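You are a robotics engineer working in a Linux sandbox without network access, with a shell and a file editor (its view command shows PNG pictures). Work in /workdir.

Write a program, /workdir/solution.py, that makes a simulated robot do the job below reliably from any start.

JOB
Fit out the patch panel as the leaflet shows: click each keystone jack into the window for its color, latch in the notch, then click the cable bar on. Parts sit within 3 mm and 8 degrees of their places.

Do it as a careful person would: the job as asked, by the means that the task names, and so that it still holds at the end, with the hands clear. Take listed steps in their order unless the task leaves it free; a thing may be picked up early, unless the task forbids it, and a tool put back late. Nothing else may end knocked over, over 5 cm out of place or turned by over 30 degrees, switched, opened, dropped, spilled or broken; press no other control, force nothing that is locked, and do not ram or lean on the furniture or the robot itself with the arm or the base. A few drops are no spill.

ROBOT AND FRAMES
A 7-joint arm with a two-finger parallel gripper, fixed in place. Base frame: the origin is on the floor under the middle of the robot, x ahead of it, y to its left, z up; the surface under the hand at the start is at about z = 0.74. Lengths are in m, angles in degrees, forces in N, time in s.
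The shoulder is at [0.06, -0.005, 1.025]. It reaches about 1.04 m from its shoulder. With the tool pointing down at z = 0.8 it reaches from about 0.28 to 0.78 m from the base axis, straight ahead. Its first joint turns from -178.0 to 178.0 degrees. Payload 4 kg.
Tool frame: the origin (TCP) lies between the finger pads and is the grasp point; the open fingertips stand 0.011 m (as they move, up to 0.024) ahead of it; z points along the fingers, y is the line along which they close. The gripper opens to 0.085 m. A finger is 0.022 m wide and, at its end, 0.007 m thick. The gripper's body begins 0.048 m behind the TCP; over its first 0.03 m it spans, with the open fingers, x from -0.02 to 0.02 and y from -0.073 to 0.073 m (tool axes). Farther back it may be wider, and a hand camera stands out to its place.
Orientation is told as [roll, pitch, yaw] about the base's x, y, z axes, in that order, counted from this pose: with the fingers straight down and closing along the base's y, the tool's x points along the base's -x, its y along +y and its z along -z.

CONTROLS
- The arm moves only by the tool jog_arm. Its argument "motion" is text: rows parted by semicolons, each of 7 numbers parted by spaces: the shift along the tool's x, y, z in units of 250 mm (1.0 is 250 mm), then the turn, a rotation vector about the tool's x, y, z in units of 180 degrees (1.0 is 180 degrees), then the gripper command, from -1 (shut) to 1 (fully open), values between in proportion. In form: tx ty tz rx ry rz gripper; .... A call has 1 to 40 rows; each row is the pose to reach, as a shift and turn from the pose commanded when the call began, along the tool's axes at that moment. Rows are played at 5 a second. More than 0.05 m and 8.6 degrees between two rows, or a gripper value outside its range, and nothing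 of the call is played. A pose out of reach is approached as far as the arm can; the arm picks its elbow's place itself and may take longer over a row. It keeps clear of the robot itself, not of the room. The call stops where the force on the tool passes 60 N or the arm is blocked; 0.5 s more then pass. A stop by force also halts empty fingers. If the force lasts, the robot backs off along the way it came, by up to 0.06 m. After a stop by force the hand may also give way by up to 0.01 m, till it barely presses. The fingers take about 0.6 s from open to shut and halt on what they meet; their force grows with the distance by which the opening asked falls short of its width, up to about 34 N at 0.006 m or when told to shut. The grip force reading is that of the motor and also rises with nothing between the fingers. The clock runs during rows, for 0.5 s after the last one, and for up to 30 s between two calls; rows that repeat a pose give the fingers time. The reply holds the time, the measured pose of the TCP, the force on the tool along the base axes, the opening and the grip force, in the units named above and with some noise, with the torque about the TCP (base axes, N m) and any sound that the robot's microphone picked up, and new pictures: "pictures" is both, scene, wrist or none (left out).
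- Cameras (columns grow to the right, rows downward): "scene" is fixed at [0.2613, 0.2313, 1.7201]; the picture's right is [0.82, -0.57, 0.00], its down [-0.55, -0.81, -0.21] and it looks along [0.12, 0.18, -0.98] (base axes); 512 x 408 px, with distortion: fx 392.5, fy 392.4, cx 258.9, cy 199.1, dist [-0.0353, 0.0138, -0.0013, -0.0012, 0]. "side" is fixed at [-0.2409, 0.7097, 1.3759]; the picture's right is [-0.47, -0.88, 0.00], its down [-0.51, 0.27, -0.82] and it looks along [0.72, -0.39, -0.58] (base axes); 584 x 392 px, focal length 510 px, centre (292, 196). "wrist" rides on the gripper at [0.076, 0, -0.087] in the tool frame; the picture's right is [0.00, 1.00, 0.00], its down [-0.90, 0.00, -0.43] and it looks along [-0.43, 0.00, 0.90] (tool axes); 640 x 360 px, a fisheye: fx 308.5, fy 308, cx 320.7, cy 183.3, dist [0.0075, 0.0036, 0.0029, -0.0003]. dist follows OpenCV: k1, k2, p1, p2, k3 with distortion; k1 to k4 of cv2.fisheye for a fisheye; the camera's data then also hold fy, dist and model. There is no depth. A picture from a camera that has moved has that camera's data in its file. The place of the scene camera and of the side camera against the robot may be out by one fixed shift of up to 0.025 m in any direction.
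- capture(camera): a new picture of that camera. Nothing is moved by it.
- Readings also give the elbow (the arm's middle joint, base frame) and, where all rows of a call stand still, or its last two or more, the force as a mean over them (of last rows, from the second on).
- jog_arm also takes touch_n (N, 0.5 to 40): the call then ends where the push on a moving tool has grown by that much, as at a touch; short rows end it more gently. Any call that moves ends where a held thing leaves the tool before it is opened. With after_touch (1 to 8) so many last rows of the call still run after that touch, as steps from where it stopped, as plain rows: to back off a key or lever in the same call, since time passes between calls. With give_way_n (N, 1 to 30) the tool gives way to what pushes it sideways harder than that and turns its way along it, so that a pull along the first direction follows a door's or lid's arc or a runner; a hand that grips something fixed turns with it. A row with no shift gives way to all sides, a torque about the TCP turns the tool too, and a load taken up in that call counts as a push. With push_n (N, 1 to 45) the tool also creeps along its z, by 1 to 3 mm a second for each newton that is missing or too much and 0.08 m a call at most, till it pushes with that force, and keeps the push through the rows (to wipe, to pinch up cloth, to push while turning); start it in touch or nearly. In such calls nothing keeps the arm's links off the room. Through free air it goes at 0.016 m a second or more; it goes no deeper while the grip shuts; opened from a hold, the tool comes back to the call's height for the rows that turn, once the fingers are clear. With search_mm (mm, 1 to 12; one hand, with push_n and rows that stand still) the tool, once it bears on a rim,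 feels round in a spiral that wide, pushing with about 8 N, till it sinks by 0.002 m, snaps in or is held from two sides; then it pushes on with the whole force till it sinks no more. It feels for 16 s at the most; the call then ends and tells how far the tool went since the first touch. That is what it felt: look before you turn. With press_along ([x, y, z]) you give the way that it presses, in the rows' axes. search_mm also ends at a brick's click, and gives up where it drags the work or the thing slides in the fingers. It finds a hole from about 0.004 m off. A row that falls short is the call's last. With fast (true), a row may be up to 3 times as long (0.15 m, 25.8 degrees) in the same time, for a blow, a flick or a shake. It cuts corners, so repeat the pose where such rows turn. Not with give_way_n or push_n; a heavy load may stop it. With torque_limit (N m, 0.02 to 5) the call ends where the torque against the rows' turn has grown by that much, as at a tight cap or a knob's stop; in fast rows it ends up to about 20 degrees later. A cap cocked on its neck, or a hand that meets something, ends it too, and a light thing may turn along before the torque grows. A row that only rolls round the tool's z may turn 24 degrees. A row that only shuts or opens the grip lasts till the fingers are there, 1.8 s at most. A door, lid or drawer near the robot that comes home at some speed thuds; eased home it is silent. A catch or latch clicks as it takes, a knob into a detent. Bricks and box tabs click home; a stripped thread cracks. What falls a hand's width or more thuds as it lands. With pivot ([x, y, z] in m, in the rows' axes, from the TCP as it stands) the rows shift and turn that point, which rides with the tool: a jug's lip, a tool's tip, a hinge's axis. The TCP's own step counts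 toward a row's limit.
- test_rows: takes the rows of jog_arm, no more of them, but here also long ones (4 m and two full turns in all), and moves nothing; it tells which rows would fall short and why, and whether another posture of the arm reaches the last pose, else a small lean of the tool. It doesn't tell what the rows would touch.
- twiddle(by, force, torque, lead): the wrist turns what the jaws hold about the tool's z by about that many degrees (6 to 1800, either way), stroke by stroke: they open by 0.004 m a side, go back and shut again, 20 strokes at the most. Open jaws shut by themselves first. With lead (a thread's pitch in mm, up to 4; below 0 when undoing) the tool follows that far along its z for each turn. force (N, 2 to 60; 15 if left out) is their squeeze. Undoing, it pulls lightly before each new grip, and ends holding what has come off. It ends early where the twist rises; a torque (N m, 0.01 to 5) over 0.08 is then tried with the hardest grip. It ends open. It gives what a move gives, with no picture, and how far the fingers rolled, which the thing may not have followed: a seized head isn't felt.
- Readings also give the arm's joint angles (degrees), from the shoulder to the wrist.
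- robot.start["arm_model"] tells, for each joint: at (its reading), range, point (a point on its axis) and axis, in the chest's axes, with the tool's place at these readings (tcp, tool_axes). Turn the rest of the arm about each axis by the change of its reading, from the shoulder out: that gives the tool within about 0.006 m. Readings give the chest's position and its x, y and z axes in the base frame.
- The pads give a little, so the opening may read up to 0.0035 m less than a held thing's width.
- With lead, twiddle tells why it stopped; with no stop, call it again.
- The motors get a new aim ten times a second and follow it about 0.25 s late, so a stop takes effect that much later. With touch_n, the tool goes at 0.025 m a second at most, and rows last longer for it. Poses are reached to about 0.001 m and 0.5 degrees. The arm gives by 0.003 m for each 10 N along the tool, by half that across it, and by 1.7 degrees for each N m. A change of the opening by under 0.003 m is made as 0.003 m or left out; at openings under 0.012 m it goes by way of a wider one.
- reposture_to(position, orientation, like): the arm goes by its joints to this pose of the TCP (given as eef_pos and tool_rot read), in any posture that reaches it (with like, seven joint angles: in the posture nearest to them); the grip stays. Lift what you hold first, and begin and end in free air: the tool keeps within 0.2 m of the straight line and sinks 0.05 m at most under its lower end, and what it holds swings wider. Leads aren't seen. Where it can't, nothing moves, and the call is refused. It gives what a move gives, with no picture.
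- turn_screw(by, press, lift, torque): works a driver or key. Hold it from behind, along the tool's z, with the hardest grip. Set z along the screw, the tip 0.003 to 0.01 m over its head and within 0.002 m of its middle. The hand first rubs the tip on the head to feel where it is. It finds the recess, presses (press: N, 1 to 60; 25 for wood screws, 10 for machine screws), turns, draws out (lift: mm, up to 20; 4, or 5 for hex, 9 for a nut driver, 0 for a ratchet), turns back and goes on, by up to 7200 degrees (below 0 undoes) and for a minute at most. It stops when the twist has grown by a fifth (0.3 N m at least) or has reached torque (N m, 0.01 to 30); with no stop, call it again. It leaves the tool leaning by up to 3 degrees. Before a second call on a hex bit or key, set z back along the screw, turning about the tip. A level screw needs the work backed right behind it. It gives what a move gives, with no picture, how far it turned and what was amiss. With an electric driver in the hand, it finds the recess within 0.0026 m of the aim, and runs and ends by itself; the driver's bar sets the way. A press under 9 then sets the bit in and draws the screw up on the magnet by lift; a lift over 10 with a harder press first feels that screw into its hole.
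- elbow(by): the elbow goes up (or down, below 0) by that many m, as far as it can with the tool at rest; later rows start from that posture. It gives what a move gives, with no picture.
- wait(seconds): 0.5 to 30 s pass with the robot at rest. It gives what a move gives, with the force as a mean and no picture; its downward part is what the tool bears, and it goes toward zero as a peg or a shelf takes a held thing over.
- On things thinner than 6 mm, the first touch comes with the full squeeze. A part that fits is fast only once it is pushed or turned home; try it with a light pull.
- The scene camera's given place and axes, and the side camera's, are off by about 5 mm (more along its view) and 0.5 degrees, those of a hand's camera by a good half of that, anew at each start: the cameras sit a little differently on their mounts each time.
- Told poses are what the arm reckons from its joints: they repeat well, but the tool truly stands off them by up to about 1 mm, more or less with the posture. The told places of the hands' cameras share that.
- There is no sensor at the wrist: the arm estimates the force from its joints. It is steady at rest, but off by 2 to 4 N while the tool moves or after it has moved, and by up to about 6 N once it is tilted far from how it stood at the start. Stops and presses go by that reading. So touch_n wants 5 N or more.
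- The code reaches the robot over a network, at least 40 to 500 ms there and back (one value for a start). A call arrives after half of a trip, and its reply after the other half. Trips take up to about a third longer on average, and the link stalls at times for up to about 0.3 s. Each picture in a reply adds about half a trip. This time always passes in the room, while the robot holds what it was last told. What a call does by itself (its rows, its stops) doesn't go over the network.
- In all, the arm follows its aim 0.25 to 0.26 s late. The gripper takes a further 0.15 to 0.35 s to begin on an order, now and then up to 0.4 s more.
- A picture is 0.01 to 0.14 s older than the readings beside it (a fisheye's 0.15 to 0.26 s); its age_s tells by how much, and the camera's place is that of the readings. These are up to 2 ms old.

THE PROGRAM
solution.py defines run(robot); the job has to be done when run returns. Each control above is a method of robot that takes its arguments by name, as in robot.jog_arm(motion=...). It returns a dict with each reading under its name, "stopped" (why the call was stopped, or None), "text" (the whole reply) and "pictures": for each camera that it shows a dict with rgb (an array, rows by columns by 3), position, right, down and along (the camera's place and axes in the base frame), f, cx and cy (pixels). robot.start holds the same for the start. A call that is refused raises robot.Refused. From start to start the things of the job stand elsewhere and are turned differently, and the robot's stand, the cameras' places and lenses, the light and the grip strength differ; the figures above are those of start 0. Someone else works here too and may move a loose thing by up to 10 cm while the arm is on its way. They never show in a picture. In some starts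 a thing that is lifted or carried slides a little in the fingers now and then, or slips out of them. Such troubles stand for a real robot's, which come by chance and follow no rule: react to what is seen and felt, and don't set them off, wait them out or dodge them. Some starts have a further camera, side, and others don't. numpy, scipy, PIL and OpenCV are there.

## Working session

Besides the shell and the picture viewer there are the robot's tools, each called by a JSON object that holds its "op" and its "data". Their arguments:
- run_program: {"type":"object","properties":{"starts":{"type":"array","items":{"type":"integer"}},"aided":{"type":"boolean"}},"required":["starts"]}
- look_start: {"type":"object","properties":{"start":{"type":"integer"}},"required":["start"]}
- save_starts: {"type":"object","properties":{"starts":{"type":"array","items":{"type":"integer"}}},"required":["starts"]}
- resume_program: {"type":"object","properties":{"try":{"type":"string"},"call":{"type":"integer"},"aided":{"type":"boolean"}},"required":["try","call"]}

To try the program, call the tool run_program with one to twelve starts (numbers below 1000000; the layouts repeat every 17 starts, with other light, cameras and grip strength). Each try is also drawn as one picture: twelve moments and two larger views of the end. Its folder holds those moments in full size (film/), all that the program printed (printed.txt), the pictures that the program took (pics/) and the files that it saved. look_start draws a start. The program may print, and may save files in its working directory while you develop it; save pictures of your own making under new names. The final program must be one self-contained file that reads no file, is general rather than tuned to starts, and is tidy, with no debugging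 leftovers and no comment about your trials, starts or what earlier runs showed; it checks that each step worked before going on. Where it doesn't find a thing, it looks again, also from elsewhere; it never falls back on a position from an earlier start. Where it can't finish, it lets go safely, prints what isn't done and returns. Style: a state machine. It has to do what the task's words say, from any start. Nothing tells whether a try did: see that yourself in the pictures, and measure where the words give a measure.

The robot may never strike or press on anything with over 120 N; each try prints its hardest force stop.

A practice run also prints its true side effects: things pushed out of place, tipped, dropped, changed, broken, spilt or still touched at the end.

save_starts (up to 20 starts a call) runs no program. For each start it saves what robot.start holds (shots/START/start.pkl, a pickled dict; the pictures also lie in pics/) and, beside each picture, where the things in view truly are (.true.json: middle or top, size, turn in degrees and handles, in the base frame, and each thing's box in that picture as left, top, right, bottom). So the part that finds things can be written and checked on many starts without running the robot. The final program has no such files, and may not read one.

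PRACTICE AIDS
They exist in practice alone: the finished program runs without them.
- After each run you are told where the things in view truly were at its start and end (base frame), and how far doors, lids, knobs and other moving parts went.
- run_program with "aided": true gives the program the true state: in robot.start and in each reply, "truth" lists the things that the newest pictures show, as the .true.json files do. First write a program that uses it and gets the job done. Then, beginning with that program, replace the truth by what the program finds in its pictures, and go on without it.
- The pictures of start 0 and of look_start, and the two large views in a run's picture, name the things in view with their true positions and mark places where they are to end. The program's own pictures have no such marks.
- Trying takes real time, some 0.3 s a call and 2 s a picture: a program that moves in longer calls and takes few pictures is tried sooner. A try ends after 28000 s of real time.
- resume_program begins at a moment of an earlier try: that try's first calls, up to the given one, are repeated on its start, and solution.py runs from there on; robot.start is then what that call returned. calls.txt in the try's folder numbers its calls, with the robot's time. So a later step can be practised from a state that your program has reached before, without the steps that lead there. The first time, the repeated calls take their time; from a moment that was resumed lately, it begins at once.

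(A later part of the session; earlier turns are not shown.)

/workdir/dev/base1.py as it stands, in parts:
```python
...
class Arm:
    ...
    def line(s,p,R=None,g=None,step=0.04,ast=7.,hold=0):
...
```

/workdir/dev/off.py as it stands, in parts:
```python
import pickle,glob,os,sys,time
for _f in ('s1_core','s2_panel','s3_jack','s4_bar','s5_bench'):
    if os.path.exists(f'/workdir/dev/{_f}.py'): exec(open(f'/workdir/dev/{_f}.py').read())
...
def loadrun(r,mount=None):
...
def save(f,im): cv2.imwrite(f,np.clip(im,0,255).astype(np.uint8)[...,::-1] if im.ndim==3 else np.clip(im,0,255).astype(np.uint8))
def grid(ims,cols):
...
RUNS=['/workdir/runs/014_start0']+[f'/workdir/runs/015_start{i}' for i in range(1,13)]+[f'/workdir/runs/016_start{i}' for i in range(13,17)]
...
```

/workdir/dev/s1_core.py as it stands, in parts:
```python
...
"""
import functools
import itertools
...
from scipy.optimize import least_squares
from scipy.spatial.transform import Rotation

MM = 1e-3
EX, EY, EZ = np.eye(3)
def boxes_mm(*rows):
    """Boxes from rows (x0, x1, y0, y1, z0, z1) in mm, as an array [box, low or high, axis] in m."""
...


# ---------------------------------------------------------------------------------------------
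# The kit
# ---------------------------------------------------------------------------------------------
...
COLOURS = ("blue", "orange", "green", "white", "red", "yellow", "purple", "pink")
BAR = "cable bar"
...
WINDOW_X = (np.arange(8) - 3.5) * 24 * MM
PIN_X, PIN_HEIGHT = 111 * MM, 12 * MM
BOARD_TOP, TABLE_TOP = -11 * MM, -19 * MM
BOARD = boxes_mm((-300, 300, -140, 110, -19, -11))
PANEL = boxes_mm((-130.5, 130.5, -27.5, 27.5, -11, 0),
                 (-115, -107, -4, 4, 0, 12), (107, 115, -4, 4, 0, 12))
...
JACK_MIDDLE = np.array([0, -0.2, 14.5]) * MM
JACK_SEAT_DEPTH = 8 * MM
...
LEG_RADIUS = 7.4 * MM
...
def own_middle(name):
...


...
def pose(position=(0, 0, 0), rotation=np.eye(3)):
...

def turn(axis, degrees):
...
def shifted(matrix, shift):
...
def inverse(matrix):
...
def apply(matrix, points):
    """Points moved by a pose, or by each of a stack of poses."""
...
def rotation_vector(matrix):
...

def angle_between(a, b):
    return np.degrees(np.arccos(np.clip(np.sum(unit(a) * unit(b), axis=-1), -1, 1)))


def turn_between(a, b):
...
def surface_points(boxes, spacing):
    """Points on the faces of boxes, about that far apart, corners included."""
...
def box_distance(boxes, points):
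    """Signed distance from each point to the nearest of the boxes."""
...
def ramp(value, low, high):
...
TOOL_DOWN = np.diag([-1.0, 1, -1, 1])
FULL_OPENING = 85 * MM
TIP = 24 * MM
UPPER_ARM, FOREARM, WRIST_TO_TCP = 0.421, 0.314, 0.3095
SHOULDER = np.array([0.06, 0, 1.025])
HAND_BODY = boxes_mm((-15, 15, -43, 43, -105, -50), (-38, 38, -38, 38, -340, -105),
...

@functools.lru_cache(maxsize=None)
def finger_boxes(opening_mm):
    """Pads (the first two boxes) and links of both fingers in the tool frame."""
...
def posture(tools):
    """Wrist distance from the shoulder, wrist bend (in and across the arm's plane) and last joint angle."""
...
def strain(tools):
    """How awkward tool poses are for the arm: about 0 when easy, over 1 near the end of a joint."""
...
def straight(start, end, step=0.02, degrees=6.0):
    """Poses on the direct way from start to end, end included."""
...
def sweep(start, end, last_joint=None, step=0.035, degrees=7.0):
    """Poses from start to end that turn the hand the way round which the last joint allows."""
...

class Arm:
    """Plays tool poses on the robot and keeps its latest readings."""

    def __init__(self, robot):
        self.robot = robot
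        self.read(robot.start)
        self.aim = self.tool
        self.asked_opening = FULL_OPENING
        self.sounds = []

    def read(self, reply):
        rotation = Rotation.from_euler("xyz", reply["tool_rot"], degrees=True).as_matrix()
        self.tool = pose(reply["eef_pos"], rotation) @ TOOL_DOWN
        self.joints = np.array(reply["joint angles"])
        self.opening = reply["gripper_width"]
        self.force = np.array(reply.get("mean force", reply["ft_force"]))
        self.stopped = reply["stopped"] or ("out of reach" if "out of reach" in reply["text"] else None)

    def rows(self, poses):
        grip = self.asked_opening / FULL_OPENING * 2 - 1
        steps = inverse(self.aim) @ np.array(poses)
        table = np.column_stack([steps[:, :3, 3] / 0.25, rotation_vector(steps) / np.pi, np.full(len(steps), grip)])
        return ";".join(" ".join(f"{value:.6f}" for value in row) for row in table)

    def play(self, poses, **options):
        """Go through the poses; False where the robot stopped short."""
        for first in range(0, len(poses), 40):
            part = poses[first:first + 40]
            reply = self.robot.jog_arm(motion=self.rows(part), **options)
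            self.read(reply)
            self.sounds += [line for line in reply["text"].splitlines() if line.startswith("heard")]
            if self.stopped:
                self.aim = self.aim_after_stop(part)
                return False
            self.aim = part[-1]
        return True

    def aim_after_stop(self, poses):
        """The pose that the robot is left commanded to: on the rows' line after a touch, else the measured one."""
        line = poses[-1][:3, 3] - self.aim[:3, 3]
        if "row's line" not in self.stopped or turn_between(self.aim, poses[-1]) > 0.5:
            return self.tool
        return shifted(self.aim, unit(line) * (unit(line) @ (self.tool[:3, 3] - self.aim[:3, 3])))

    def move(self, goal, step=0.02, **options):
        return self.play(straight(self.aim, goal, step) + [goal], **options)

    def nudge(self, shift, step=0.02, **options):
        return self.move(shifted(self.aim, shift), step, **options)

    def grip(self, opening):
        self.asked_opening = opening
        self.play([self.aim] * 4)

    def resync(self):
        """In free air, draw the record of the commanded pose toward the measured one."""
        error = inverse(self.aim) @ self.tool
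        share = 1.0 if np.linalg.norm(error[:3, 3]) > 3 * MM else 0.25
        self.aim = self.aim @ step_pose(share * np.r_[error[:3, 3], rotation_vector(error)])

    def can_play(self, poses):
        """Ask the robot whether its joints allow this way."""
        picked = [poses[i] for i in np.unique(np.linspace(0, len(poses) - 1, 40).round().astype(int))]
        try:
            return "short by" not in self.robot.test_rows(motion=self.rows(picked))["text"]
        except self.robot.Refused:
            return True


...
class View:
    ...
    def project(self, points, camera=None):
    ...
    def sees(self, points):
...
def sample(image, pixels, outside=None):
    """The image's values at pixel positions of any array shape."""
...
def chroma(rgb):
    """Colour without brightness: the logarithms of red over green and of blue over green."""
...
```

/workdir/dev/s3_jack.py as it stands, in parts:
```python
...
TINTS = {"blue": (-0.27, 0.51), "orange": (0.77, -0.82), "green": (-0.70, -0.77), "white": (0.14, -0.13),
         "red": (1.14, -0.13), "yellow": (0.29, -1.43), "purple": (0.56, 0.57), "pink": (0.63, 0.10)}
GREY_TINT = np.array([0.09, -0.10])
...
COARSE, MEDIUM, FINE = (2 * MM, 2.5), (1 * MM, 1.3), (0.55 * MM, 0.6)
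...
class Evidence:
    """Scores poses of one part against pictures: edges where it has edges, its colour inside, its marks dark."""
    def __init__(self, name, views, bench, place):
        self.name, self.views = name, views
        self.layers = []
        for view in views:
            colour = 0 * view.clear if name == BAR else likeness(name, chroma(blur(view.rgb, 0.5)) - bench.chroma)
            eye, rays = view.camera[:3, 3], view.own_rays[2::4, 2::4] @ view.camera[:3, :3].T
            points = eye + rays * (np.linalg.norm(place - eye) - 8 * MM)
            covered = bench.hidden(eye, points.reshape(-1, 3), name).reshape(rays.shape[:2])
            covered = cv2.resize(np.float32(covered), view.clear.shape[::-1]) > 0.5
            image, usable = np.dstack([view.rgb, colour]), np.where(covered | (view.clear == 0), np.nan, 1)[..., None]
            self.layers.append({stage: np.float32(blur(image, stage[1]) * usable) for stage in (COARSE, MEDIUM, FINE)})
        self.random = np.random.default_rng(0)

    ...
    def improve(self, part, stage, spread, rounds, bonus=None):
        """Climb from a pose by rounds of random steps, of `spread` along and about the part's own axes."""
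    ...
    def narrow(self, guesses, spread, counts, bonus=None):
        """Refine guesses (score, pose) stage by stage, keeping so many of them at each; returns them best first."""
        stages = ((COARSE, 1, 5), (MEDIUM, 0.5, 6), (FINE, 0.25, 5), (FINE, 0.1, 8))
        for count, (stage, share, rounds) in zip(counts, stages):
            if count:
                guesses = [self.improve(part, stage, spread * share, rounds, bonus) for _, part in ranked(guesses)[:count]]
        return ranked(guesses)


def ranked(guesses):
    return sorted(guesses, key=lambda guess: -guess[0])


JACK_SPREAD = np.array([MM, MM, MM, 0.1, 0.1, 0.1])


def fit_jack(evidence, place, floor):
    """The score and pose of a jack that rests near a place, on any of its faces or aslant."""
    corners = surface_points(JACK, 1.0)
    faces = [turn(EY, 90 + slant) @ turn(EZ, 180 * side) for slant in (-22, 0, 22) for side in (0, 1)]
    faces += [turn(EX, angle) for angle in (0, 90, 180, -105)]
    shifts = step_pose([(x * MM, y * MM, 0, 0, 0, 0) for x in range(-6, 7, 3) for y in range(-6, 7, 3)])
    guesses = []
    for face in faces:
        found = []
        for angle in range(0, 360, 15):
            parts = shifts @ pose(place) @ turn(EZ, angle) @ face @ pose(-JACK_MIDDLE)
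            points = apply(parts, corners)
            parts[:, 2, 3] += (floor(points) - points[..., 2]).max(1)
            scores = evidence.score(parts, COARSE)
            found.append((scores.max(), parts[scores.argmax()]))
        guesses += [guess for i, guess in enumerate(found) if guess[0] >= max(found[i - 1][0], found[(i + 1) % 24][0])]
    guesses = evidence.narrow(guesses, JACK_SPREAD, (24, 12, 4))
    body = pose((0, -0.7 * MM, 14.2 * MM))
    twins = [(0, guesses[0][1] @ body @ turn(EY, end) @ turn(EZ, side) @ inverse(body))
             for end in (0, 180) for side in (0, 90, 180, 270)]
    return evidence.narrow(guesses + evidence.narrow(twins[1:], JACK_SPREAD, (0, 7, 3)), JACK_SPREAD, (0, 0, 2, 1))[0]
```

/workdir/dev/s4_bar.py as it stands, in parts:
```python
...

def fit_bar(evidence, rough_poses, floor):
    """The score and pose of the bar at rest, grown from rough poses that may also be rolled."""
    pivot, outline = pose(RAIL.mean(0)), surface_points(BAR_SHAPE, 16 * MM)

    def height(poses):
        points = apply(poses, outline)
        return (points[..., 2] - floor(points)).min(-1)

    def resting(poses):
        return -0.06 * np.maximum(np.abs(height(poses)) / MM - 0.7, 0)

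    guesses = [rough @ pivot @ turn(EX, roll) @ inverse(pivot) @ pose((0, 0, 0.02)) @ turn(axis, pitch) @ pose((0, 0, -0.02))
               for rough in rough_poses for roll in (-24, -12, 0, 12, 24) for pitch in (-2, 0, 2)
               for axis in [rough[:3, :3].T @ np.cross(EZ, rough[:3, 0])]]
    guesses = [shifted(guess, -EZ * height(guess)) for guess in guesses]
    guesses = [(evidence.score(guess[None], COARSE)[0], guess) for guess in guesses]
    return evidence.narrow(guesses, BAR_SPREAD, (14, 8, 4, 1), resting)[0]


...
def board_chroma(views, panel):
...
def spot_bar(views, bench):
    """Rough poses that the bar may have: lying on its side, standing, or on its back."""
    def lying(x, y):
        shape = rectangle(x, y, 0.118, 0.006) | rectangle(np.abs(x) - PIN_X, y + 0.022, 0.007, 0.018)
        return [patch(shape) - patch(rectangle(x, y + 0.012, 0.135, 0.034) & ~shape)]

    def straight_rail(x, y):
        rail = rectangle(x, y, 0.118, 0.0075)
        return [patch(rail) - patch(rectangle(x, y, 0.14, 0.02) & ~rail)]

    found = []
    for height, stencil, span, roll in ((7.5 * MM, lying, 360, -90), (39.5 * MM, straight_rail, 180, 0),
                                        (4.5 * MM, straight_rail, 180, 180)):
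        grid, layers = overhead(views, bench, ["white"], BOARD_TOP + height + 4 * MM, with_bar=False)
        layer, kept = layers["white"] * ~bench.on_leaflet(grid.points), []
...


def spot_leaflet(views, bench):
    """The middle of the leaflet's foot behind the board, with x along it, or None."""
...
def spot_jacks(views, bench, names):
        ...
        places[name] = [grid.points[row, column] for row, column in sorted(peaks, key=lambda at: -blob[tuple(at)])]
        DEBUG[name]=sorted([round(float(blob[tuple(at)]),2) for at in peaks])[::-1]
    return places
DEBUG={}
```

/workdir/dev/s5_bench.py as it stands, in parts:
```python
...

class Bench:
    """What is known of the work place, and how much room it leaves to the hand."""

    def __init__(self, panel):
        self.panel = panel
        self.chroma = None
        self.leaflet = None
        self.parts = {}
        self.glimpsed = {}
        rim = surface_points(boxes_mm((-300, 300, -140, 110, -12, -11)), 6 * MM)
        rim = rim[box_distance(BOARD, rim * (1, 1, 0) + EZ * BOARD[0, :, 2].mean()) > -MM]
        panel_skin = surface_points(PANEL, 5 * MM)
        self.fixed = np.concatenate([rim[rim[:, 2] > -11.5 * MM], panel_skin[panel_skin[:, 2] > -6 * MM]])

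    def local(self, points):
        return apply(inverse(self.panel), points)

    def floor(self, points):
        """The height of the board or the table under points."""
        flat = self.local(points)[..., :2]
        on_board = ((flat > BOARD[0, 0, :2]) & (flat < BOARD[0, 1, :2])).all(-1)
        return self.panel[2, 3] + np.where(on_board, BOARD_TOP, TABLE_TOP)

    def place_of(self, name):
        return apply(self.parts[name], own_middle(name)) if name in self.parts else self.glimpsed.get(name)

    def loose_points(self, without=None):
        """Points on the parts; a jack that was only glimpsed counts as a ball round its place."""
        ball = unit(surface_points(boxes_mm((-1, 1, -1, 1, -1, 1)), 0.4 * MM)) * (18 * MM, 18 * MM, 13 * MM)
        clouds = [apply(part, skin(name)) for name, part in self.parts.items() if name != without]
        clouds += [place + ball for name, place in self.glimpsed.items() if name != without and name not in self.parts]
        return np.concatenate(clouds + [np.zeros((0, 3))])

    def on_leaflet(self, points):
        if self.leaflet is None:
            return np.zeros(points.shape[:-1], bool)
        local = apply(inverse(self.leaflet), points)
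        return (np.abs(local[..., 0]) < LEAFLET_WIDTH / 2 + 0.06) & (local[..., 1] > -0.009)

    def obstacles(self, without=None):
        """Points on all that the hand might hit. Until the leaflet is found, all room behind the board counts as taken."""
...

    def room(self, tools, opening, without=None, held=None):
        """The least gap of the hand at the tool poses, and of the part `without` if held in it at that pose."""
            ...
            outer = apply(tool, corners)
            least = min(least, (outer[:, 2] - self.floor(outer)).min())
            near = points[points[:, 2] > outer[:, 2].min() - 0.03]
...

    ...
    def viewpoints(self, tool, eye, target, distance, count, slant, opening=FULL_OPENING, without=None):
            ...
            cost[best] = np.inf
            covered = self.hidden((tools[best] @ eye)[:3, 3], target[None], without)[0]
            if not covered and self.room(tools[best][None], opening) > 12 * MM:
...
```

View /tmp/o.png

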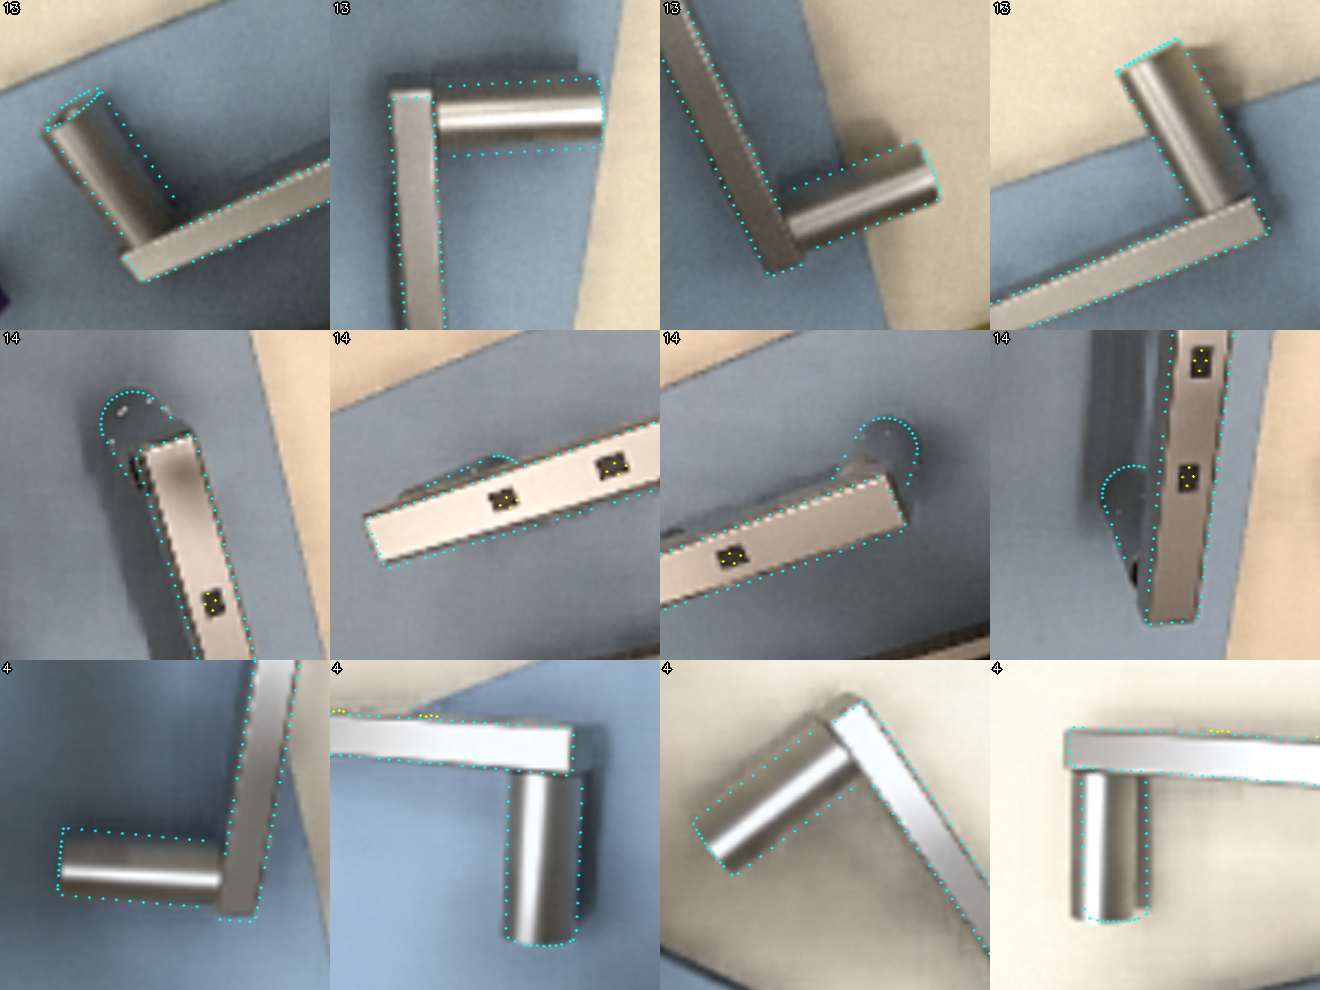

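```bash
cd /workdir; cp -r dev dev_bak2; python - <<'EOF'
s=open('dev/s1_core.py').read()
a=s.index('class Arm:'); b=s.index('# ---------------------------------------------------------------------------------------------\n# Pictures')
s=s[:a]+'''class Arm:
    """Plays tool poses on the robot and keeps its latest readings."""

    def __init__(self, robot):
        self.robot = robot
        self.asked_opening = FULL_OPENING
        self.clicks = 0
        self.read(robot.start)

    def read(self, reply):
        rotation = Rotation.from_euler("xyz", reply["tool_rot"], degrees=True).as_matrix()
        self.tool = pose(reply["eef_pos"], rotation) @ TOOL_DOWN
        self.last_joint = reply["joint angles"][-1]
        self.opening = reply["gripper_width"]
        self.push = reply.get("mean force", reply["ft_force"])[2]
        self.stopped = reply["stopped"]
        heard = " ".join(line for line in reply["text"].splitlines() if line.startswith("heard"))
        self.clicks += heard.count("snap") + heard.count("click")

    def rows(self, poses):
        grip = self.asked_opening / FULL_OPENING * 2 - 1
        steps = inverse(self.tool) @ np.array(poses)
        table = np.column_stack([steps[:, :3, 3] / 0.25, rotation_vector(steps) / np.pi, np.full(len(steps), grip)])
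        return ";".join(" ".join(f"{value:.6f}" for value in row) for row in table)

    def play(self, poses, **options):
        """Go through the poses; False where the robot stopped or fell short."""
        for first in range(0, len(poses), 40):
            part = poses[first:first + 40]
            self.read(self.robot.jog_arm(motion=self.rows(part), **options))
            if self.stopped or distance(self.tool, part[-1]) > 8 * MM or turn_between(self.tool, part[-1]) > 4:
                return False
        return True

    def move(self, goal, step=0.02, **options):
        return self.play(straight(self.tool, goal, step) + [goal], **options)

    def lift(self, height, step=0.02, **options):
        return self.move(shifted(self.tool, EZ * height), step, **options)

    def hold_still(self, rows=4, **options):
        self.play([self.tool] * rows, **options)

    def grip(self, opening):
        self.asked_opening = opening
        self.hold_still()

    def unload(self):
        """Rise by as much as the arm has given under its push."""
        if self.push > 4:
            self.lift((self.push - 2) / ARM_STIFFNESS, 4 * MM)

    def can_play(self, poses):
        """Ask the robot whether its joints allow this way."""
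        picked = [poses[i] for i in np.unique(np.linspace(0, len(poses) - 1, 40).round().astype(int))]
        try:
            return "short by" not in self.robot.test_rows(motion=self.rows(picked))["text"]
        except self.robot.Refused:
            return True


'''+s[b:]
s=s.replace('''def angle_between(a, b):''','''def distance(a, b):
    return np.linalg.norm(a[..., :3, 3] - b[..., :3, 3], axis=-1)


def angle_between(a, b):''')
s=s.replace("TIP = 24 * MM\n","TIP = 24 * MM\nARM_STIFFNESS = 2200.0\n")
open('dev/s1_core.py','w').write(s)
EOF
grep -n "heard" -r runs/01[0-3]_start0/printed.txt | head; grep -n -i "search\|since the first" -r runs/01[0-3]_start0/printed.txt | head -5 | cut -c1-600; python - <<'EOF'
import pickle
d=pickle.load(open('/workdir/runs/015_start4/c0004.pkl','rb'))
print(d['arm'].keys()); print(d['arm']['text']); print(d['text'])
EOF
python - <<'EOF'
import cv2,glob,numpy as np
exec(open('/workdir/dev/off.py').read())
ims=[]
for r in RUNS:
    for f in sorted(glob.glob(r+'/c0*.pkl')):
        d=pickle.load(open(f,'rb'))
        if 'scene' in d['pictures']: ims.append(cv2.resize(d['pictures']['scene']['rgb'],(320,255))); break
save('/tmp/o.png',grid(ims,5))
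EOF
```

```text
runs/010_start0/printed.txt:5:search [-0.45  0.11 -6.4 ] 67.3 [0.0, -1.6, 1.6] ['the tool went since the first touch: [-0.0017, 0.0004, -0.0068]', 'chest position: [0.0001, 0.0001, 1.0247]', 'chest axes: [[1.0, 0.0, 0.0], [0.0, 1.0, 0.0], [0.0, 0.0, 1.0]]', 'stopped in row 5: it sank and bears again, or is held from two sides; the commanded pose is now the measured one']
runs/010_start0/printed.txt:6:x 67.3 [0.3368, 0.4963, 0.7946] [0.2, 0.3, 134.9] F [-0.39, -1.78, 7.49] T [0.27, -0.07, -0.14] w 0.0175 34.4 q [72.8, 50.9, 22.3, 78.7, -20.9, 54.7, -90.9] ['the tool went since the first touch: [-0.0017, 0.0004, -0.0068]', 'stopped in row 5: it sank and bears again, or is held from two sides; the commanded pose is now the measured one']
runs/010_start0/printed.txt:12:search [ 0.23 -0.09 -7.9 ] 79.9 [0.1, -2.0, -0.3] ['the tool went since the first touch: [0.0, -0.0026, -0.0077]', 'chest position: [0.0001, 0.0001, 1.0247]', 'chest axes: [[1.0, 0.0, 0.0], [0.0, 1.0, 0.0], [0.0, 0.0, 1.0]]', 'stopped in row 5: it sank and bears again, or is held from two sides; the commanded pose is now the measured one']
runs/010_start0/printed.txt:13:x 79.9 [0.3541, 0.4787, 0.7931] [-0.3, -0.2, 134.9] F [-1.5, -2.35, 6.78] T [0.34, 0.04, 0.08] w 0.0175 33.8 q [70.1, 49.9, 21.6, 81.1, -20.9, 52.6, -87.8] ['the tool went since the first touch: [0.0, -0.0026, -0.0077]', 'stopped in row 5: it sank and bears again, or is held from two sides; the commanded pose is now the measured one']
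runs/010_start0/printed.txt:19:search [ 0.06 -0.85 -7.7 ] 90.5 [-0.7, -0.6, 1.1] ['the tool went since the first touch: [-0.0002, 0.0003, -0.0066]', 'chest position: [0.0001, 0.0001, 1.0247]', 'chest axes: [[1.0, 0.0, 0.0], [0.0, 1.0, 0.0], [0.0, 0.0, 1.0]]', 'stopped in row 5: it sank and bears again, or is held from two sides; the commanded pose is now the measured one']
dict_keys(['stopped', 'text', 'clock', 'eef_pos', 'tool_rot', 'ft_force', 'mean force', 'torque', 'gripper_width', 'grip_force', 'joint angles', 'elbow', "joints allow a turn about the tool's z of", 'chest position', 'chest axes', 'truth'])
clock: 7.4
eef_pos: [0.2468, 0.545, 0.9746]
tool_rot: [-7.5, 26.8, -61.8]
ft_force: [-0.3, 0.8, 1.1]
mean force: [0.18, 1.1, 0.42]
torque: [-0.4, -0.07, -0.43]
gripper_width: 0.0851
grip_force: 0.1
joint angles: [26.7, 49.0, -62.5, 77.1, 20.5, 60.8, 39.5]
elbow: [0.3452, 0.1331, 1.3049]
joints allow a turn about the tool's z of: [250.0, -160.0]
chest position: [-0.0001, -0.0001, 1.0249]
chest axes: [[1.0, 0.0, 0.0], [0.0, 1.0, 0.0], [0.0, 0.0, 1.0]]
taken
```

View /tmp/o.png

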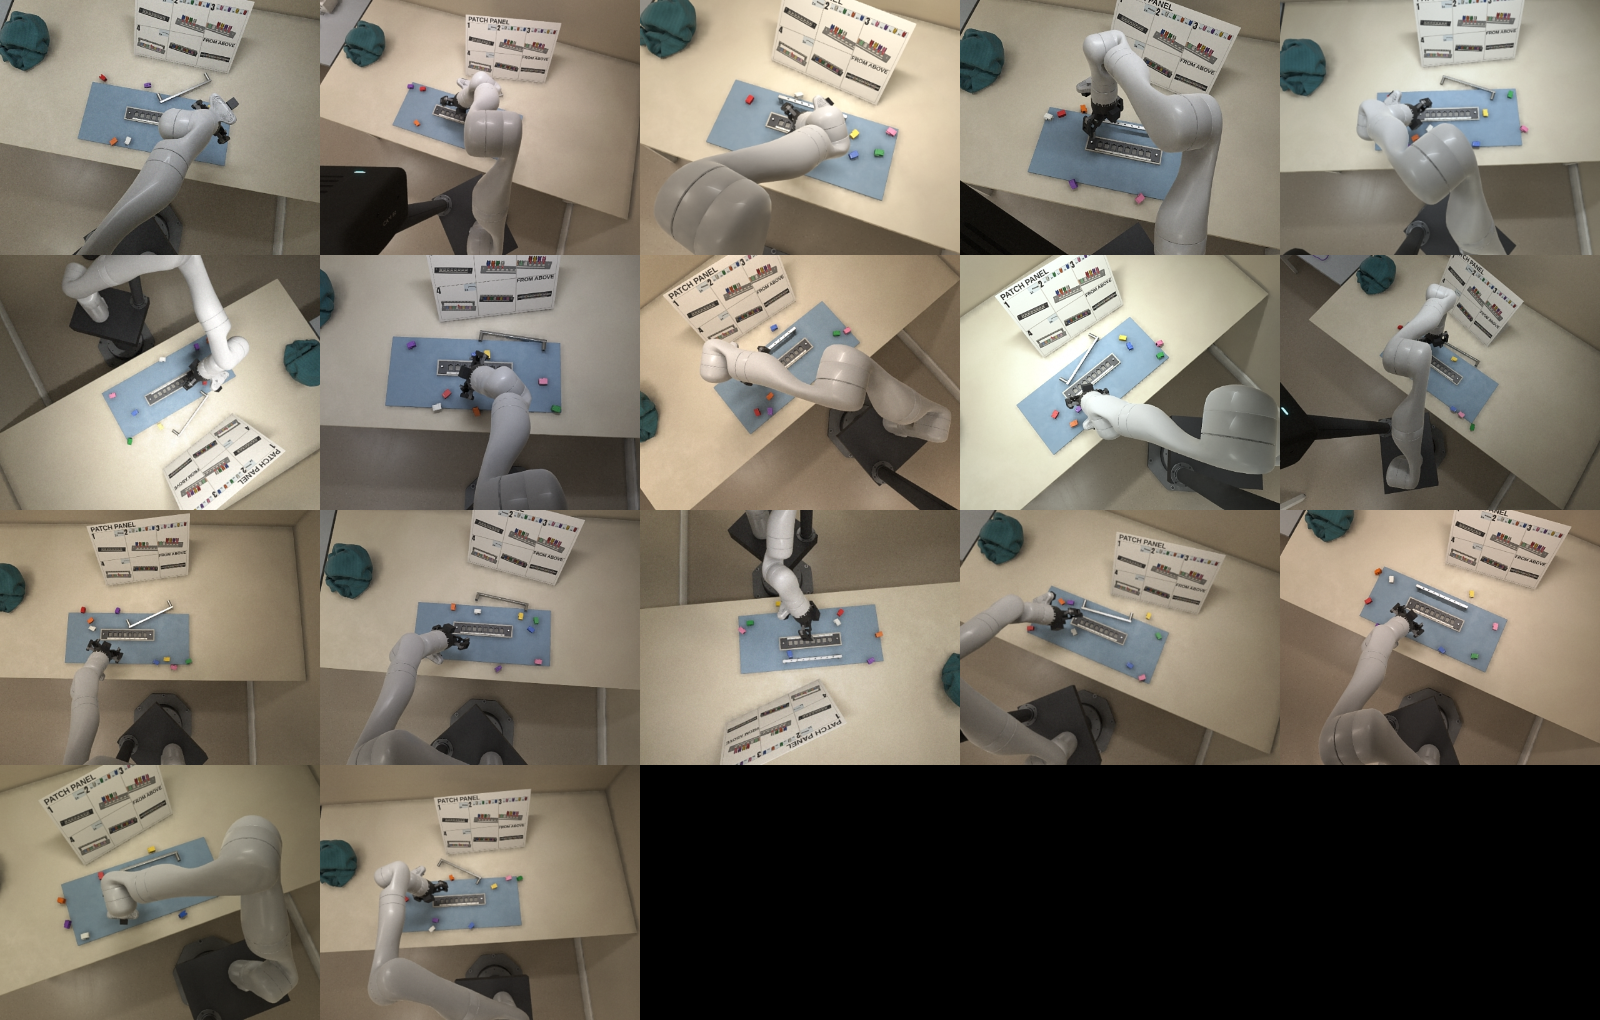

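```bash
cd /workdir; grep -h -o "heard[^]]*" -r runs/*/printed.txt | sort | uniq -c | head; grep -h -o "stopped in row [0-9]*: [^]]*" -r runs/*/printed.txt | sed 's/row [0-9]*//; s/[0-9.]\+/N/g' | sort | uniq -c | cut -c1-260
python - <<'EOF'
s=open('/workdir/dev/s5_bench.py').read()
a=s.index('class Bench:'); b=s.index('    def place_of')
s=s[:a]+'''class Bench:
    """What is known of the work place, and how much room it leaves to the hand."""

    def __init__(self, panel):
        self.panel = panel
        self.chroma = None
        self.leaflet = None
        self.loose = {}
        self.glimpsed = {}
        self.seated = []
        rim = surface_points(boxes_mm((-300, 300, -140, 110, -11, -11)), 6 * MM)
        rim = rim[box_distance(BOARD, rim * (1, 1, 0) + EZ * BOARD[0, :, 2].mean()) > -MM]
        panel_skin = surface_points(PANEL, 5 * MM)
        self.fixed = np.concatenate([rim, panel_skin[panel_skin[:, 2] > -6 * MM]]) - EZ * FLOOR_SLACK

    @property
    def parts(self):
        return self.loose | {name: self.seat(name) for name in self.seated}

    def seat(self, name):
        """The pose in which a part belongs."""
        return self.panel if name == BAR else self.panel @ pose((WINDOW_X[COLOURS.index(name)], 0, -JACK_SEAT_DEPTH))

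    def local(self, points):
        return apply(inverse(self.panel), points)

    def floor(self, points):
        """The height of the panel, the board or the table under points."""
        flat, height = self.local(points)[..., :2], TABLE_TOP
        for low, high in (BOARD[0], PANEL[0]):
            height = np.where(((flat > low[:2]) & (flat < high[:2])).all(-1), high[2], height)
        return self.panel[2, 3] + height

    def height(self, points):
        """How far the lowest of the points is above its floor."""
        return (points[..., 2] - self.floor(points)).min(-1)

    def rested(self, name, part):
        return shifted(part, -EZ * self.height(apply(part, skin(name))))

'''+s[b:]
s=s.replace('''        return apply(self.parts[name], own_middle(name)) if name in self.parts else self.glimpsed.get(name)''',
'''        return apply(self.loose[name], own_middle(name)) if name in self.loose else self.glimpsed.get(name)''')
s=s.replace('''            least = min(least, (outer[:, 2] - self.floor(outer)).min())''','''            least = min(least, self.height(outer) + FLOOR_SLACK)''')
s=s.replace('''@functools.lru_cache(maxsize=None)
def skin(name):''','''# The hand may come this much closer to what it works on top of than to things beside it.
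FLOOR_SLACK = 2.5 * MM


@functools.lru_cache(maxsize=None)
def skin(name):''')
s=s.replace("target[None], without)[0]","target[None], without, 10 * MM)[0]")
open('/workdir/dev/s5_bench.py','w').write(s)

s=open('/workdir/dev/s4_bar.py').read()
s=s.replace('''        DEBUG[name]=sorted([round(float(blob[tuple(at)]),2) for at in peaks])[::-1]\n''','').replace("DEBUG={}\n","")
s=s.replace('''def fit_bar(evidence, rough_poses, floor):''','''def fit_bar(evidence, rough_poses, bench):''')
s=s.replace('''        points = apply(poses, outline)
        return (points[..., 2] - floor(points)).min(-1)
''','''        return bench.height(apply(poses, outline))
''')
s=s.replace('''lying on its side, standing, or on its back.''','lying on its side or standing.')
s=s.replace('''((7.5 * MM, lying, 360, -90), (39.5 * MM, straight_rail, 180, 0),
                                        (4.5 * MM, straight_rail, 180, 180)):''','''((7.5 * MM, lying, 360, -90), (39.5 * MM, straight_rail, 180, 0)):''')
open('/workdir/dev/s4_bar.py','w').write(s)

s=open('/workdir/dev/s3_jack.py').read()
s=s.replace("def fit_jack(evidence, place, floor):","def fit_jack(evidence, place, bench):")
s=s.replace('''            points = apply(parts, corners)
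            parts[:, 2, 3] += (floor(points) - points[..., 2]).max(1)
''','''            parts[:, 2, 3] -= bench.height(apply(parts, corners))
''')
s=s.replace('''        return ranked(guesses)


def ranked''','''        return ranked(guesses)

    def follow(self, part, normal):
        """The score and pose of a part that may have slid and turned a little, in a plane with that normal."""
        middle, normal = own_middle(self.name), np.abs(normal @ part[:3, :3])
        spread = np.r_[(1 - 0.9 * normal) * MM, normal * (0.006 if self.name == BAR else 0.06)]

        def staying(poses):
            shift = (apply(inverse(part) @ poses, middle[None])[:, 0] - middle) / MM
            return -0.003 * np.sum(shift ** 2 * (1 + 20 * normal), -1) - 0.001 * turn_between(part, poses)

        guesses = [self.improve(part, COARSE, 1.5 * spread, 6, staying), (0, part)]
        return self.narrow(guesses, spread, (0, 2, 2, 1), staying)[0]

    def colour(self, part):
        """The name of the plastic that the views show where a jack would be."""
        points = apply(part, JACK_MIDDLE + surface_points(boxes_mm((-4, 4, -4, 4, -7, 7)), 3 * MM))
        tints = [chroma(sample(view.rgb, view.project(points))[view.sees(points)]) for view in self.views]
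        tint = np.median(np.concatenate(tints + [np.zeros((1, 2))]), axis=0) - self.chroma
        if np.linalg.norm(tint - TINTS["white"]) < 0.16:
            return "white"
        return min((name for name in COLOURS if name != "white"),
                   key=lambda name: angle_between(tint - GREY_TINT, TINTS[name] - GREY_TINT))


def ranked''')
s=s.replace("self.name, self.views = name, views\n","self.name, self.views, self.chroma = name, views, bench.chroma\n")
open('/workdir/dev/s3_jack.py','w').write(s)
EOF
cat > dev/s6_plan.py <<'EOF'


# ---------------------------------------------------------------------------------------------
# Choosing the grip and where to take a part
# ---------------------------------------------------------------------------------------------

# hold: the tool's pose in the part's frame; width: what the fingers close on; use: what the grip is good for.
Grip = collections.namedtuple("Grip", "hold width use cost")
# goal: the part's pose when it is let go; way: the tool's poses for a roll, else None.
Step = collections.namedtuple("Step", "name grip goal way")

FINGER_PLAY = 11 * MM
APPROACH = 45 * MM
CLEARANCE = 2.5 * MM
LYING_BAR = turn(EX, 93)
FOOT_EDGE = pose((0, -LEG_RADIUS, 0))


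def grip_pair(tip_mm, backward, closing, width_mm, use, cost=0.0):
    """Both grips with the fingertips at a point, the hand `backward` from there, closing along a line."""
    z = -np.asarray(backward)
    return [Grip(pose(np.multiply(tip_mm, MM) - z * TIP, np.column_stack([np.cross(y, z), y, z])), width_mm * MM, use, cost)
            for y in (closing, -closing)]


@functools.lru_cache(maxsize=None)
def grips_of(is_bar):
    """The grips on a jack, which keep the pads off its latch, or on the bar, whose y points up while it lies."""
    def leaning(toward, degrees):
        return EZ * np.cos(np.radians(degrees)) + toward * np.sin(np.radians(degrees))

    grips = []
    if is_bar:
        for x in (0, -15, 15):
            grips += grip_pair((x, 0, 33), EZ, EY, 11.6, "move" if x else "seat", abs(x) / 20)
            grips += grip_pair((x, -6, 39.5), EY, EZ, 9, "move", abs(x) / 20)
        for x in (-PIN_X / MM, PIN_X / MM):
            grips += grip_pair((x, -1, 14), leaning(EY, 61), EX, 14.8, "roll")
        return grips
    grips += grip_pair((0, -0.7, 17.7), EZ, EY, 17.3, "seat")
    grips += grip_pair((0, -0.7, 15), EZ, EX, 16.4, "move", 0.3)
    for side in (-1, 1):
        for lean, depth in ((35, 0.4), (45, 1.25), (55, 2.1)):
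            cost = abs(lean - 45) / 30
            back = leaning(side * EX, lean)
            grips += grip_pair((0, -0.7, 19.5) + depth * back, back, EY, 17.3, "stand", cost)
            back = leaning(side * EY, lean)
            grips += grip_pair((0, -0.7, 16) - back, back, EX, 16.4, "stand", cost)
        grips += grip_pair((-4 * side, -0.7, 28.3), side * EX, EY, 17.3, "move", 0.6)
        grips += grip_pair((-4 * side, -0.7, 14.1), side * EX, EZ, 28.3, "move", 0.3)
        grips += grip_pair((0, -4 * side, 15), side * EY, EX, 16.4, "move")
        grips += grip_pair((0, -0.7, 13), leaning(side * EY, 135), EX, 16.4, "move")
    return grips


def tilt(tools):
    return angle_between(tools[..., :3, 2], -EZ)


def is_upright(part):
    return angle_between(part[:3, 2], EZ) < 15


def levelled(part):
    """The pose with the part's x made level and its z upright."""
    return pose(part[:3, 3]) @ turn(EZ, np.degrees(np.arctan2(part[1, 0], part[0, 0])))


def backed_off(tool, length=APPROACH):
    return tool @ pose((0, 0, -length))


def roll_poses(lying, standing):
    """The bar's poses as it is tipped up over the edges of its feet."""
    return np.array(straight(lying @ FOOT_EDGE, standing @ FOOT_EDGE, degrees=5)) @ inverse(FOOT_EDGE)


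class Planner:
    """Finds the next step for a part: into its seat if it stands, else toward standing on a free spot."""

    def __init__(self, bench, arm, name):
        self.bench, self.arm, self.name = bench, arm, name
        self.part = bench.loose[name]
        self.others = cKDTree(bench.obstacles(name)[:, :2])
        self.picks = [grip for grip in map(self.fitted, grips_of(name == BAR)) if grip]

    def free(self, tool, grip):
        """Whether the open fingers can come to a tool pose and leave it."""
        way = [backed_off(tool, length) for length in np.linspace(0, APPROACH, 4)]
        return self.bench.room(way, grip.width + FINGER_PLAY, self.name) > CLEARANCE

    def fitted(self, grip):
        """The grip made as much shallower as the floor asks, or None if it can't be taken."""
        tool = self.part @ grip.hold
        if tilt(tool) > 57:
            return None
        pads = surface_points(finger_boxes(round((grip.width + FINGER_PLAY / 2) / MM))[:2], 4 * MM)
        back = max(1.4 * MM - self.bench.height(apply(tool, pads)), 0) / -tool[2, 2]
        grip = grip._replace(hold=backed_off(grip.hold, back), cost=grip.cost + float(strain(tool)) + back / (8 * MM))
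        return grip if back < (7 if self.name == BAR else 3.5) * MM and self.free(self.part @ grip.hold, grip) else None

    def reachable(self, step):
        pick, end = self.part @ step.grip.hold, step.goal @ step.grip.hold
        way = sweep(self.arm.tool, backed_off(pick), self.arm.last_joint) + straight(backed_off(pick), pick)
        way += step.way or sweep(shifted(pick, 0.03 * EZ), shifted(end, 0.03 * EZ))
        return self.arm.can_play(way + [end, backed_off(end)])

    def direct_steps(self, part, grips):
        """Steps (cost, step) that seat a standing part, or that roll the lying bar onto its feet."""
        steps = []
        for grip in grips:
            if grip.use == "seat" and is_upright(part):
                for half_turn in (0, 180) if self.name == BAR else (0,):
                    goal = self.bench.seat(self.name) @ turn(EZ, half_turn)
                    spin = abs(posture(part @ grip.hold)[3] - posture(goal @ grip.hold)[3])
                    steps.append((grip.cost + strain(goal @ grip.hold) + spin / 300, Step(self.name, grip, goal, None)))
            elif grip.use == "roll" and self.lies_flat(part):
                goal = self.bench.rested(BAR, levelled(part @ FOOT_EDGE) @ inverse(FOOT_EDGE))
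                way = roll_poses(part, goal) @ grip.hold
                steps.append((grip.cost + strain(way).max(), Step(self.name, grip, goal, list(way))))
        return sorted(steps, key=lambda item: item[0])

    def lies_flat(self, part):
        """Whether the bar lies on one level, which also goes on where it is to stand."""
        ground = apply(part, [(x, 0, z) for x in (-PIN_X - 0.01, -PIN_X + 0.01, PIN_X - 0.01, PIN_X + 0.01)
                              for z in (-0.022, 0, 0.02, 0.044)])
        return np.ptp(self.bench.floor(ground)) < MM and abs(angle_between(part[:3, 2], EZ) - 93) < 10

    def direct_step(self, part, grips):
        for cost, step in self.direct_steps(part, grips):
            roomy = not step.way or (self.bench.room(step.way[::3], step.grip.width, BAR) > CLEARANCE
                                     and self.gap(step.goal) > 12 * MM)
            if cost < 2.5 and roomy and self.free(step.goal @ step.grip.hold, step.grip) and (
                    part is not self.part or self.reachable(step)):
                return step
        return None

    def gap(self, part):
        return self.others.query(apply(part, skin(self.name)[::3])[:, :2])[0].min()

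    def spots(self, rest):
        """Poses in which the part could rest that way on the board."""
        places = itertools.product(np.arange(-0.27, 0.271, 0.03), (-0.11, -0.085, -0.06, -0.015, 0.03, 0.06, 0.08))
        places = apply(self.bench.panel, [(x, y, BOARD_TOP) for x, y in places])
        places = places[self.others.query(places[:, :2])[0] > 0.028]
        rest = rest @ pose(-own_middle(self.name) * (0.55 if self.name == BAR else 1))
        rest = shifted(rest, -EZ * apply(rest, skin(self.name))[:, 2].min())
        spins = np.array([pose(rotation=self.bench.panel[:3, :3]) @ turn(EZ, angle) @ rest for angle in range(0, 360, 15)])
        return (np.array([pose(place) for place in places]).reshape(-1, 1, 4, 4) @ spins).reshape(-1, 4, 4)

    def outlook(self, goals):
        """How awkward the step after this one would be from each of the goals."""
        costs = []
        for grip in grips_of(self.name == BAR):
            tools = goals @ grip.hold
            if grip.use == "seat" and is_upright(goals[0]):
                seat = self.bench.seat(self.name) @ grip.hold
                costs.append(strain(tools) + strain(seat) + np.abs(posture(tools)[3] - posture(seat)[3]) / 300)
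            elif grip.use == "stand" and tilt(tools[0]) < 50 and not is_upright(goals[0]):
                costs.append(3 + grip.cost + strain(tools))
            elif grip.use == "roll" and not is_upright(goals[0]):
                rolled = [goals @ FOOT_EDGE @ turn(EX, -angle) @ inverse(FOOT_EDGE) @ grip.hold for angle in (0, 45, 93)]
                costs.append(strain(np.array(rolled)).max(0))
        return np.min(costs, axis=0)

    def moving_step(self, only_aside=False):
        """The best step that takes the part to a free spot from which its next step can be done."""
        rests = [np.eye(4), LYING_BAR] if self.name == BAR else [np.eye(4), turn(EY, 90), turn(EY, -90), turn(EX, 90)]
        options = []
        for rest in rests:
            grips = [grip for grip in self.picks if grip.use != "roll" and tilt(rest @ grip.hold) < 56]
            goals = self.spots(rest) if grips else []
            if len(goals):
                cost = self.outlook(goals) + distance(goals, self.part) + distance(goals, self.bench.seat(self.name))
                cost += ramp(self.others.query(goals[:, :2, 3])[0], 0.05, 0.025) / 3
                for grip in grips:
                    pick, tools = self.part @ grip.hold, goals @ grip.hold
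                    total = cost + grip.cost + strain(tools) + turn_between(pick, tools) / 400
                    options += [(total[i], grip, goals[i]) for i in np.flatnonzero(strain(tools) < 1)]
        tested, asked = 0, 0
        for _, grip, goal in sorted(options, key=lambda option: option[0]):
            if self.gap(goal) < (12 if self.name == BAR else 18) * MM or self.name == BAR and not self.stays_level(goal):
                continue
            step, tested = Step(self.name, grip, goal, None), tested + 1
            if self.free(goal @ grip.hold, grip) and (only_aside or self.can_go_on(goal)):
                asked += 1
                if self.reachable(step):
                    return step
            if tested > 300 or asked > 12:
                break
        return None

    def stays_level(self, goal):
        return np.ptp(self.bench.floor(apply(goal, skin(BAR)[::9]))) < MM

    def can_go_on(self, goal):
        grips = [grip for grip in grips_of(self.name == BAR) if tilt(goal @ grip.hold) < 50]
        if self.name != BAR and not is_upright(goal):
            return any(grip.use == "stand" and self.free(goal @ grip.hold, grip) for grip in grips)
        grips = [grip for grip in grips if self.free(backed_off(goal @ grip.hold, 2 * MM), grip)]
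        return self.direct_step(goal, grips) is not None

    def next_step(self):
        return self.direct_step(self.part, self.picks) or self.moving_step()
EOF
sed -i 's/^import functools/import collections\nimport functools/; s/^from scipy.spatial.transform/from scipy.spatial import cKDTree\nfrom scipy.spatial.transform/' dev/s1_core.py
sed -i "s/'s5_bench')/'s5_bench','s6_plan')/" dev/off.py
cat > /tmp/prep.py <<'EOF'
exec(open('/workdir/dev/off.py').read())
from multiprocessing import Pool
cv2.setNumThreads(1)
BF=pickle.load(open('/tmp/bf.pkl','rb'))
def one(k):
    vs,cal=loadrun(RUNS[k]); P=cal['panel']; b=Bench(P); sv=[v for v in vs if v.tag in('over','survey','cal')]
    b.chroma=board_chroma(sv,P); b.leaflet=spot_leaflet(sv,b); b.loose[BAR]=BF[k]; o=[str(k)]
    T=pickle.load(open(RUNS[k]+'/truth.pkl','rb')); J={}
    for c in COLOURS:
        w=[v for v in vs if v.tag==c]; tr=w[-1].truth.get(c+' keystone',T[c+' keystone']); p=np.array(tr['centre'])
        w=[v for v in w if np.linalg.norm(np.array(v.truth.get(c+' keystone',tr)['centre'])-p)<.003]
        ev=Evidence(c,w,b,p); s,j=fit_jack(ev,p,b); J[c]=j; o.append('%.2f%s'%(s,'' if ev.colour(j)==c else ' '+c+'->'+ev.colour(j)))
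    b.loose.update(J); print(*o,flush=True)
    return b.__dict__
if __name__=='__main__': pickle.dump(Pool(2).map(one,range(17)),open('/workdir/dev/benches.pkl','wb'))
EOF
python /tmp/prep.py
```

```text
      1 heard: snap'
      6 stopped in : it sank and bears again, or is held from two sides; the commanded pose is now the measured one [
     12 stopped in : it sank and bears again, or is held from two sides; the commanded pose is now the measured one'
      9 stopped in : the force on the tool changed by as much as was asked; the commanded pose now lies on the row's line, as far along as the tool got [
      3 stopped in : the force on the tool changed by as much as was asked; the commanded pose now lies on the row's line, as far along as the tool got"
3 0.95 1.07 0.86 0.76 0.43 1.03 0.93 0.96
0 0.97 0.93 1.03 0.77 0.98 0.97 0.89 0.93
4 0.97 1.01 1.18 0.87 1.15 0.99 1.03 0.88
1 1.11 0.96 1.14 0.87 1.01 0.98 0.99 0.96
5 1.14 1.05 1.14 0.77 1.19 0.99 1.06 1.07
2 0.96 0.97 0.91 0.41 1.15 1.00 1.02 1.08
6 1.13 1.01 1.15 0.86 1.24 1.08 1.09 1.09
9 0.82 0.77 0.78 0.70 0.85 0.79 0.84 0.71
7 0.82 0.87 1.09 0.93 1.13 0.92 0.90 0.89
10 1.03 0.88 0.96 0.83 1.05 0.95 0.91 0.79
8 0.96 0.91 0.94 0.70 1.03 0.96 0.86 0.98
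11 0.95 0.90 0.93 0.74 1.07 0.89 0.93 0.95
12 0.45 0.83 0.91 0.73 1.03 0.99 0.94 0.96
15 0.80 0.98 1.05 0.85 1.15 0.95 0.97 0.85
13 1.08 1.02 1.06 0.81 1.12 0.98 1.04 1.04
16 1.02 1.08 1.10 0.87 1.17 0.99 1.02 1.10
14 1.08 1.12 1.08 0.90 1.13 1.11 1.06 1.17
```

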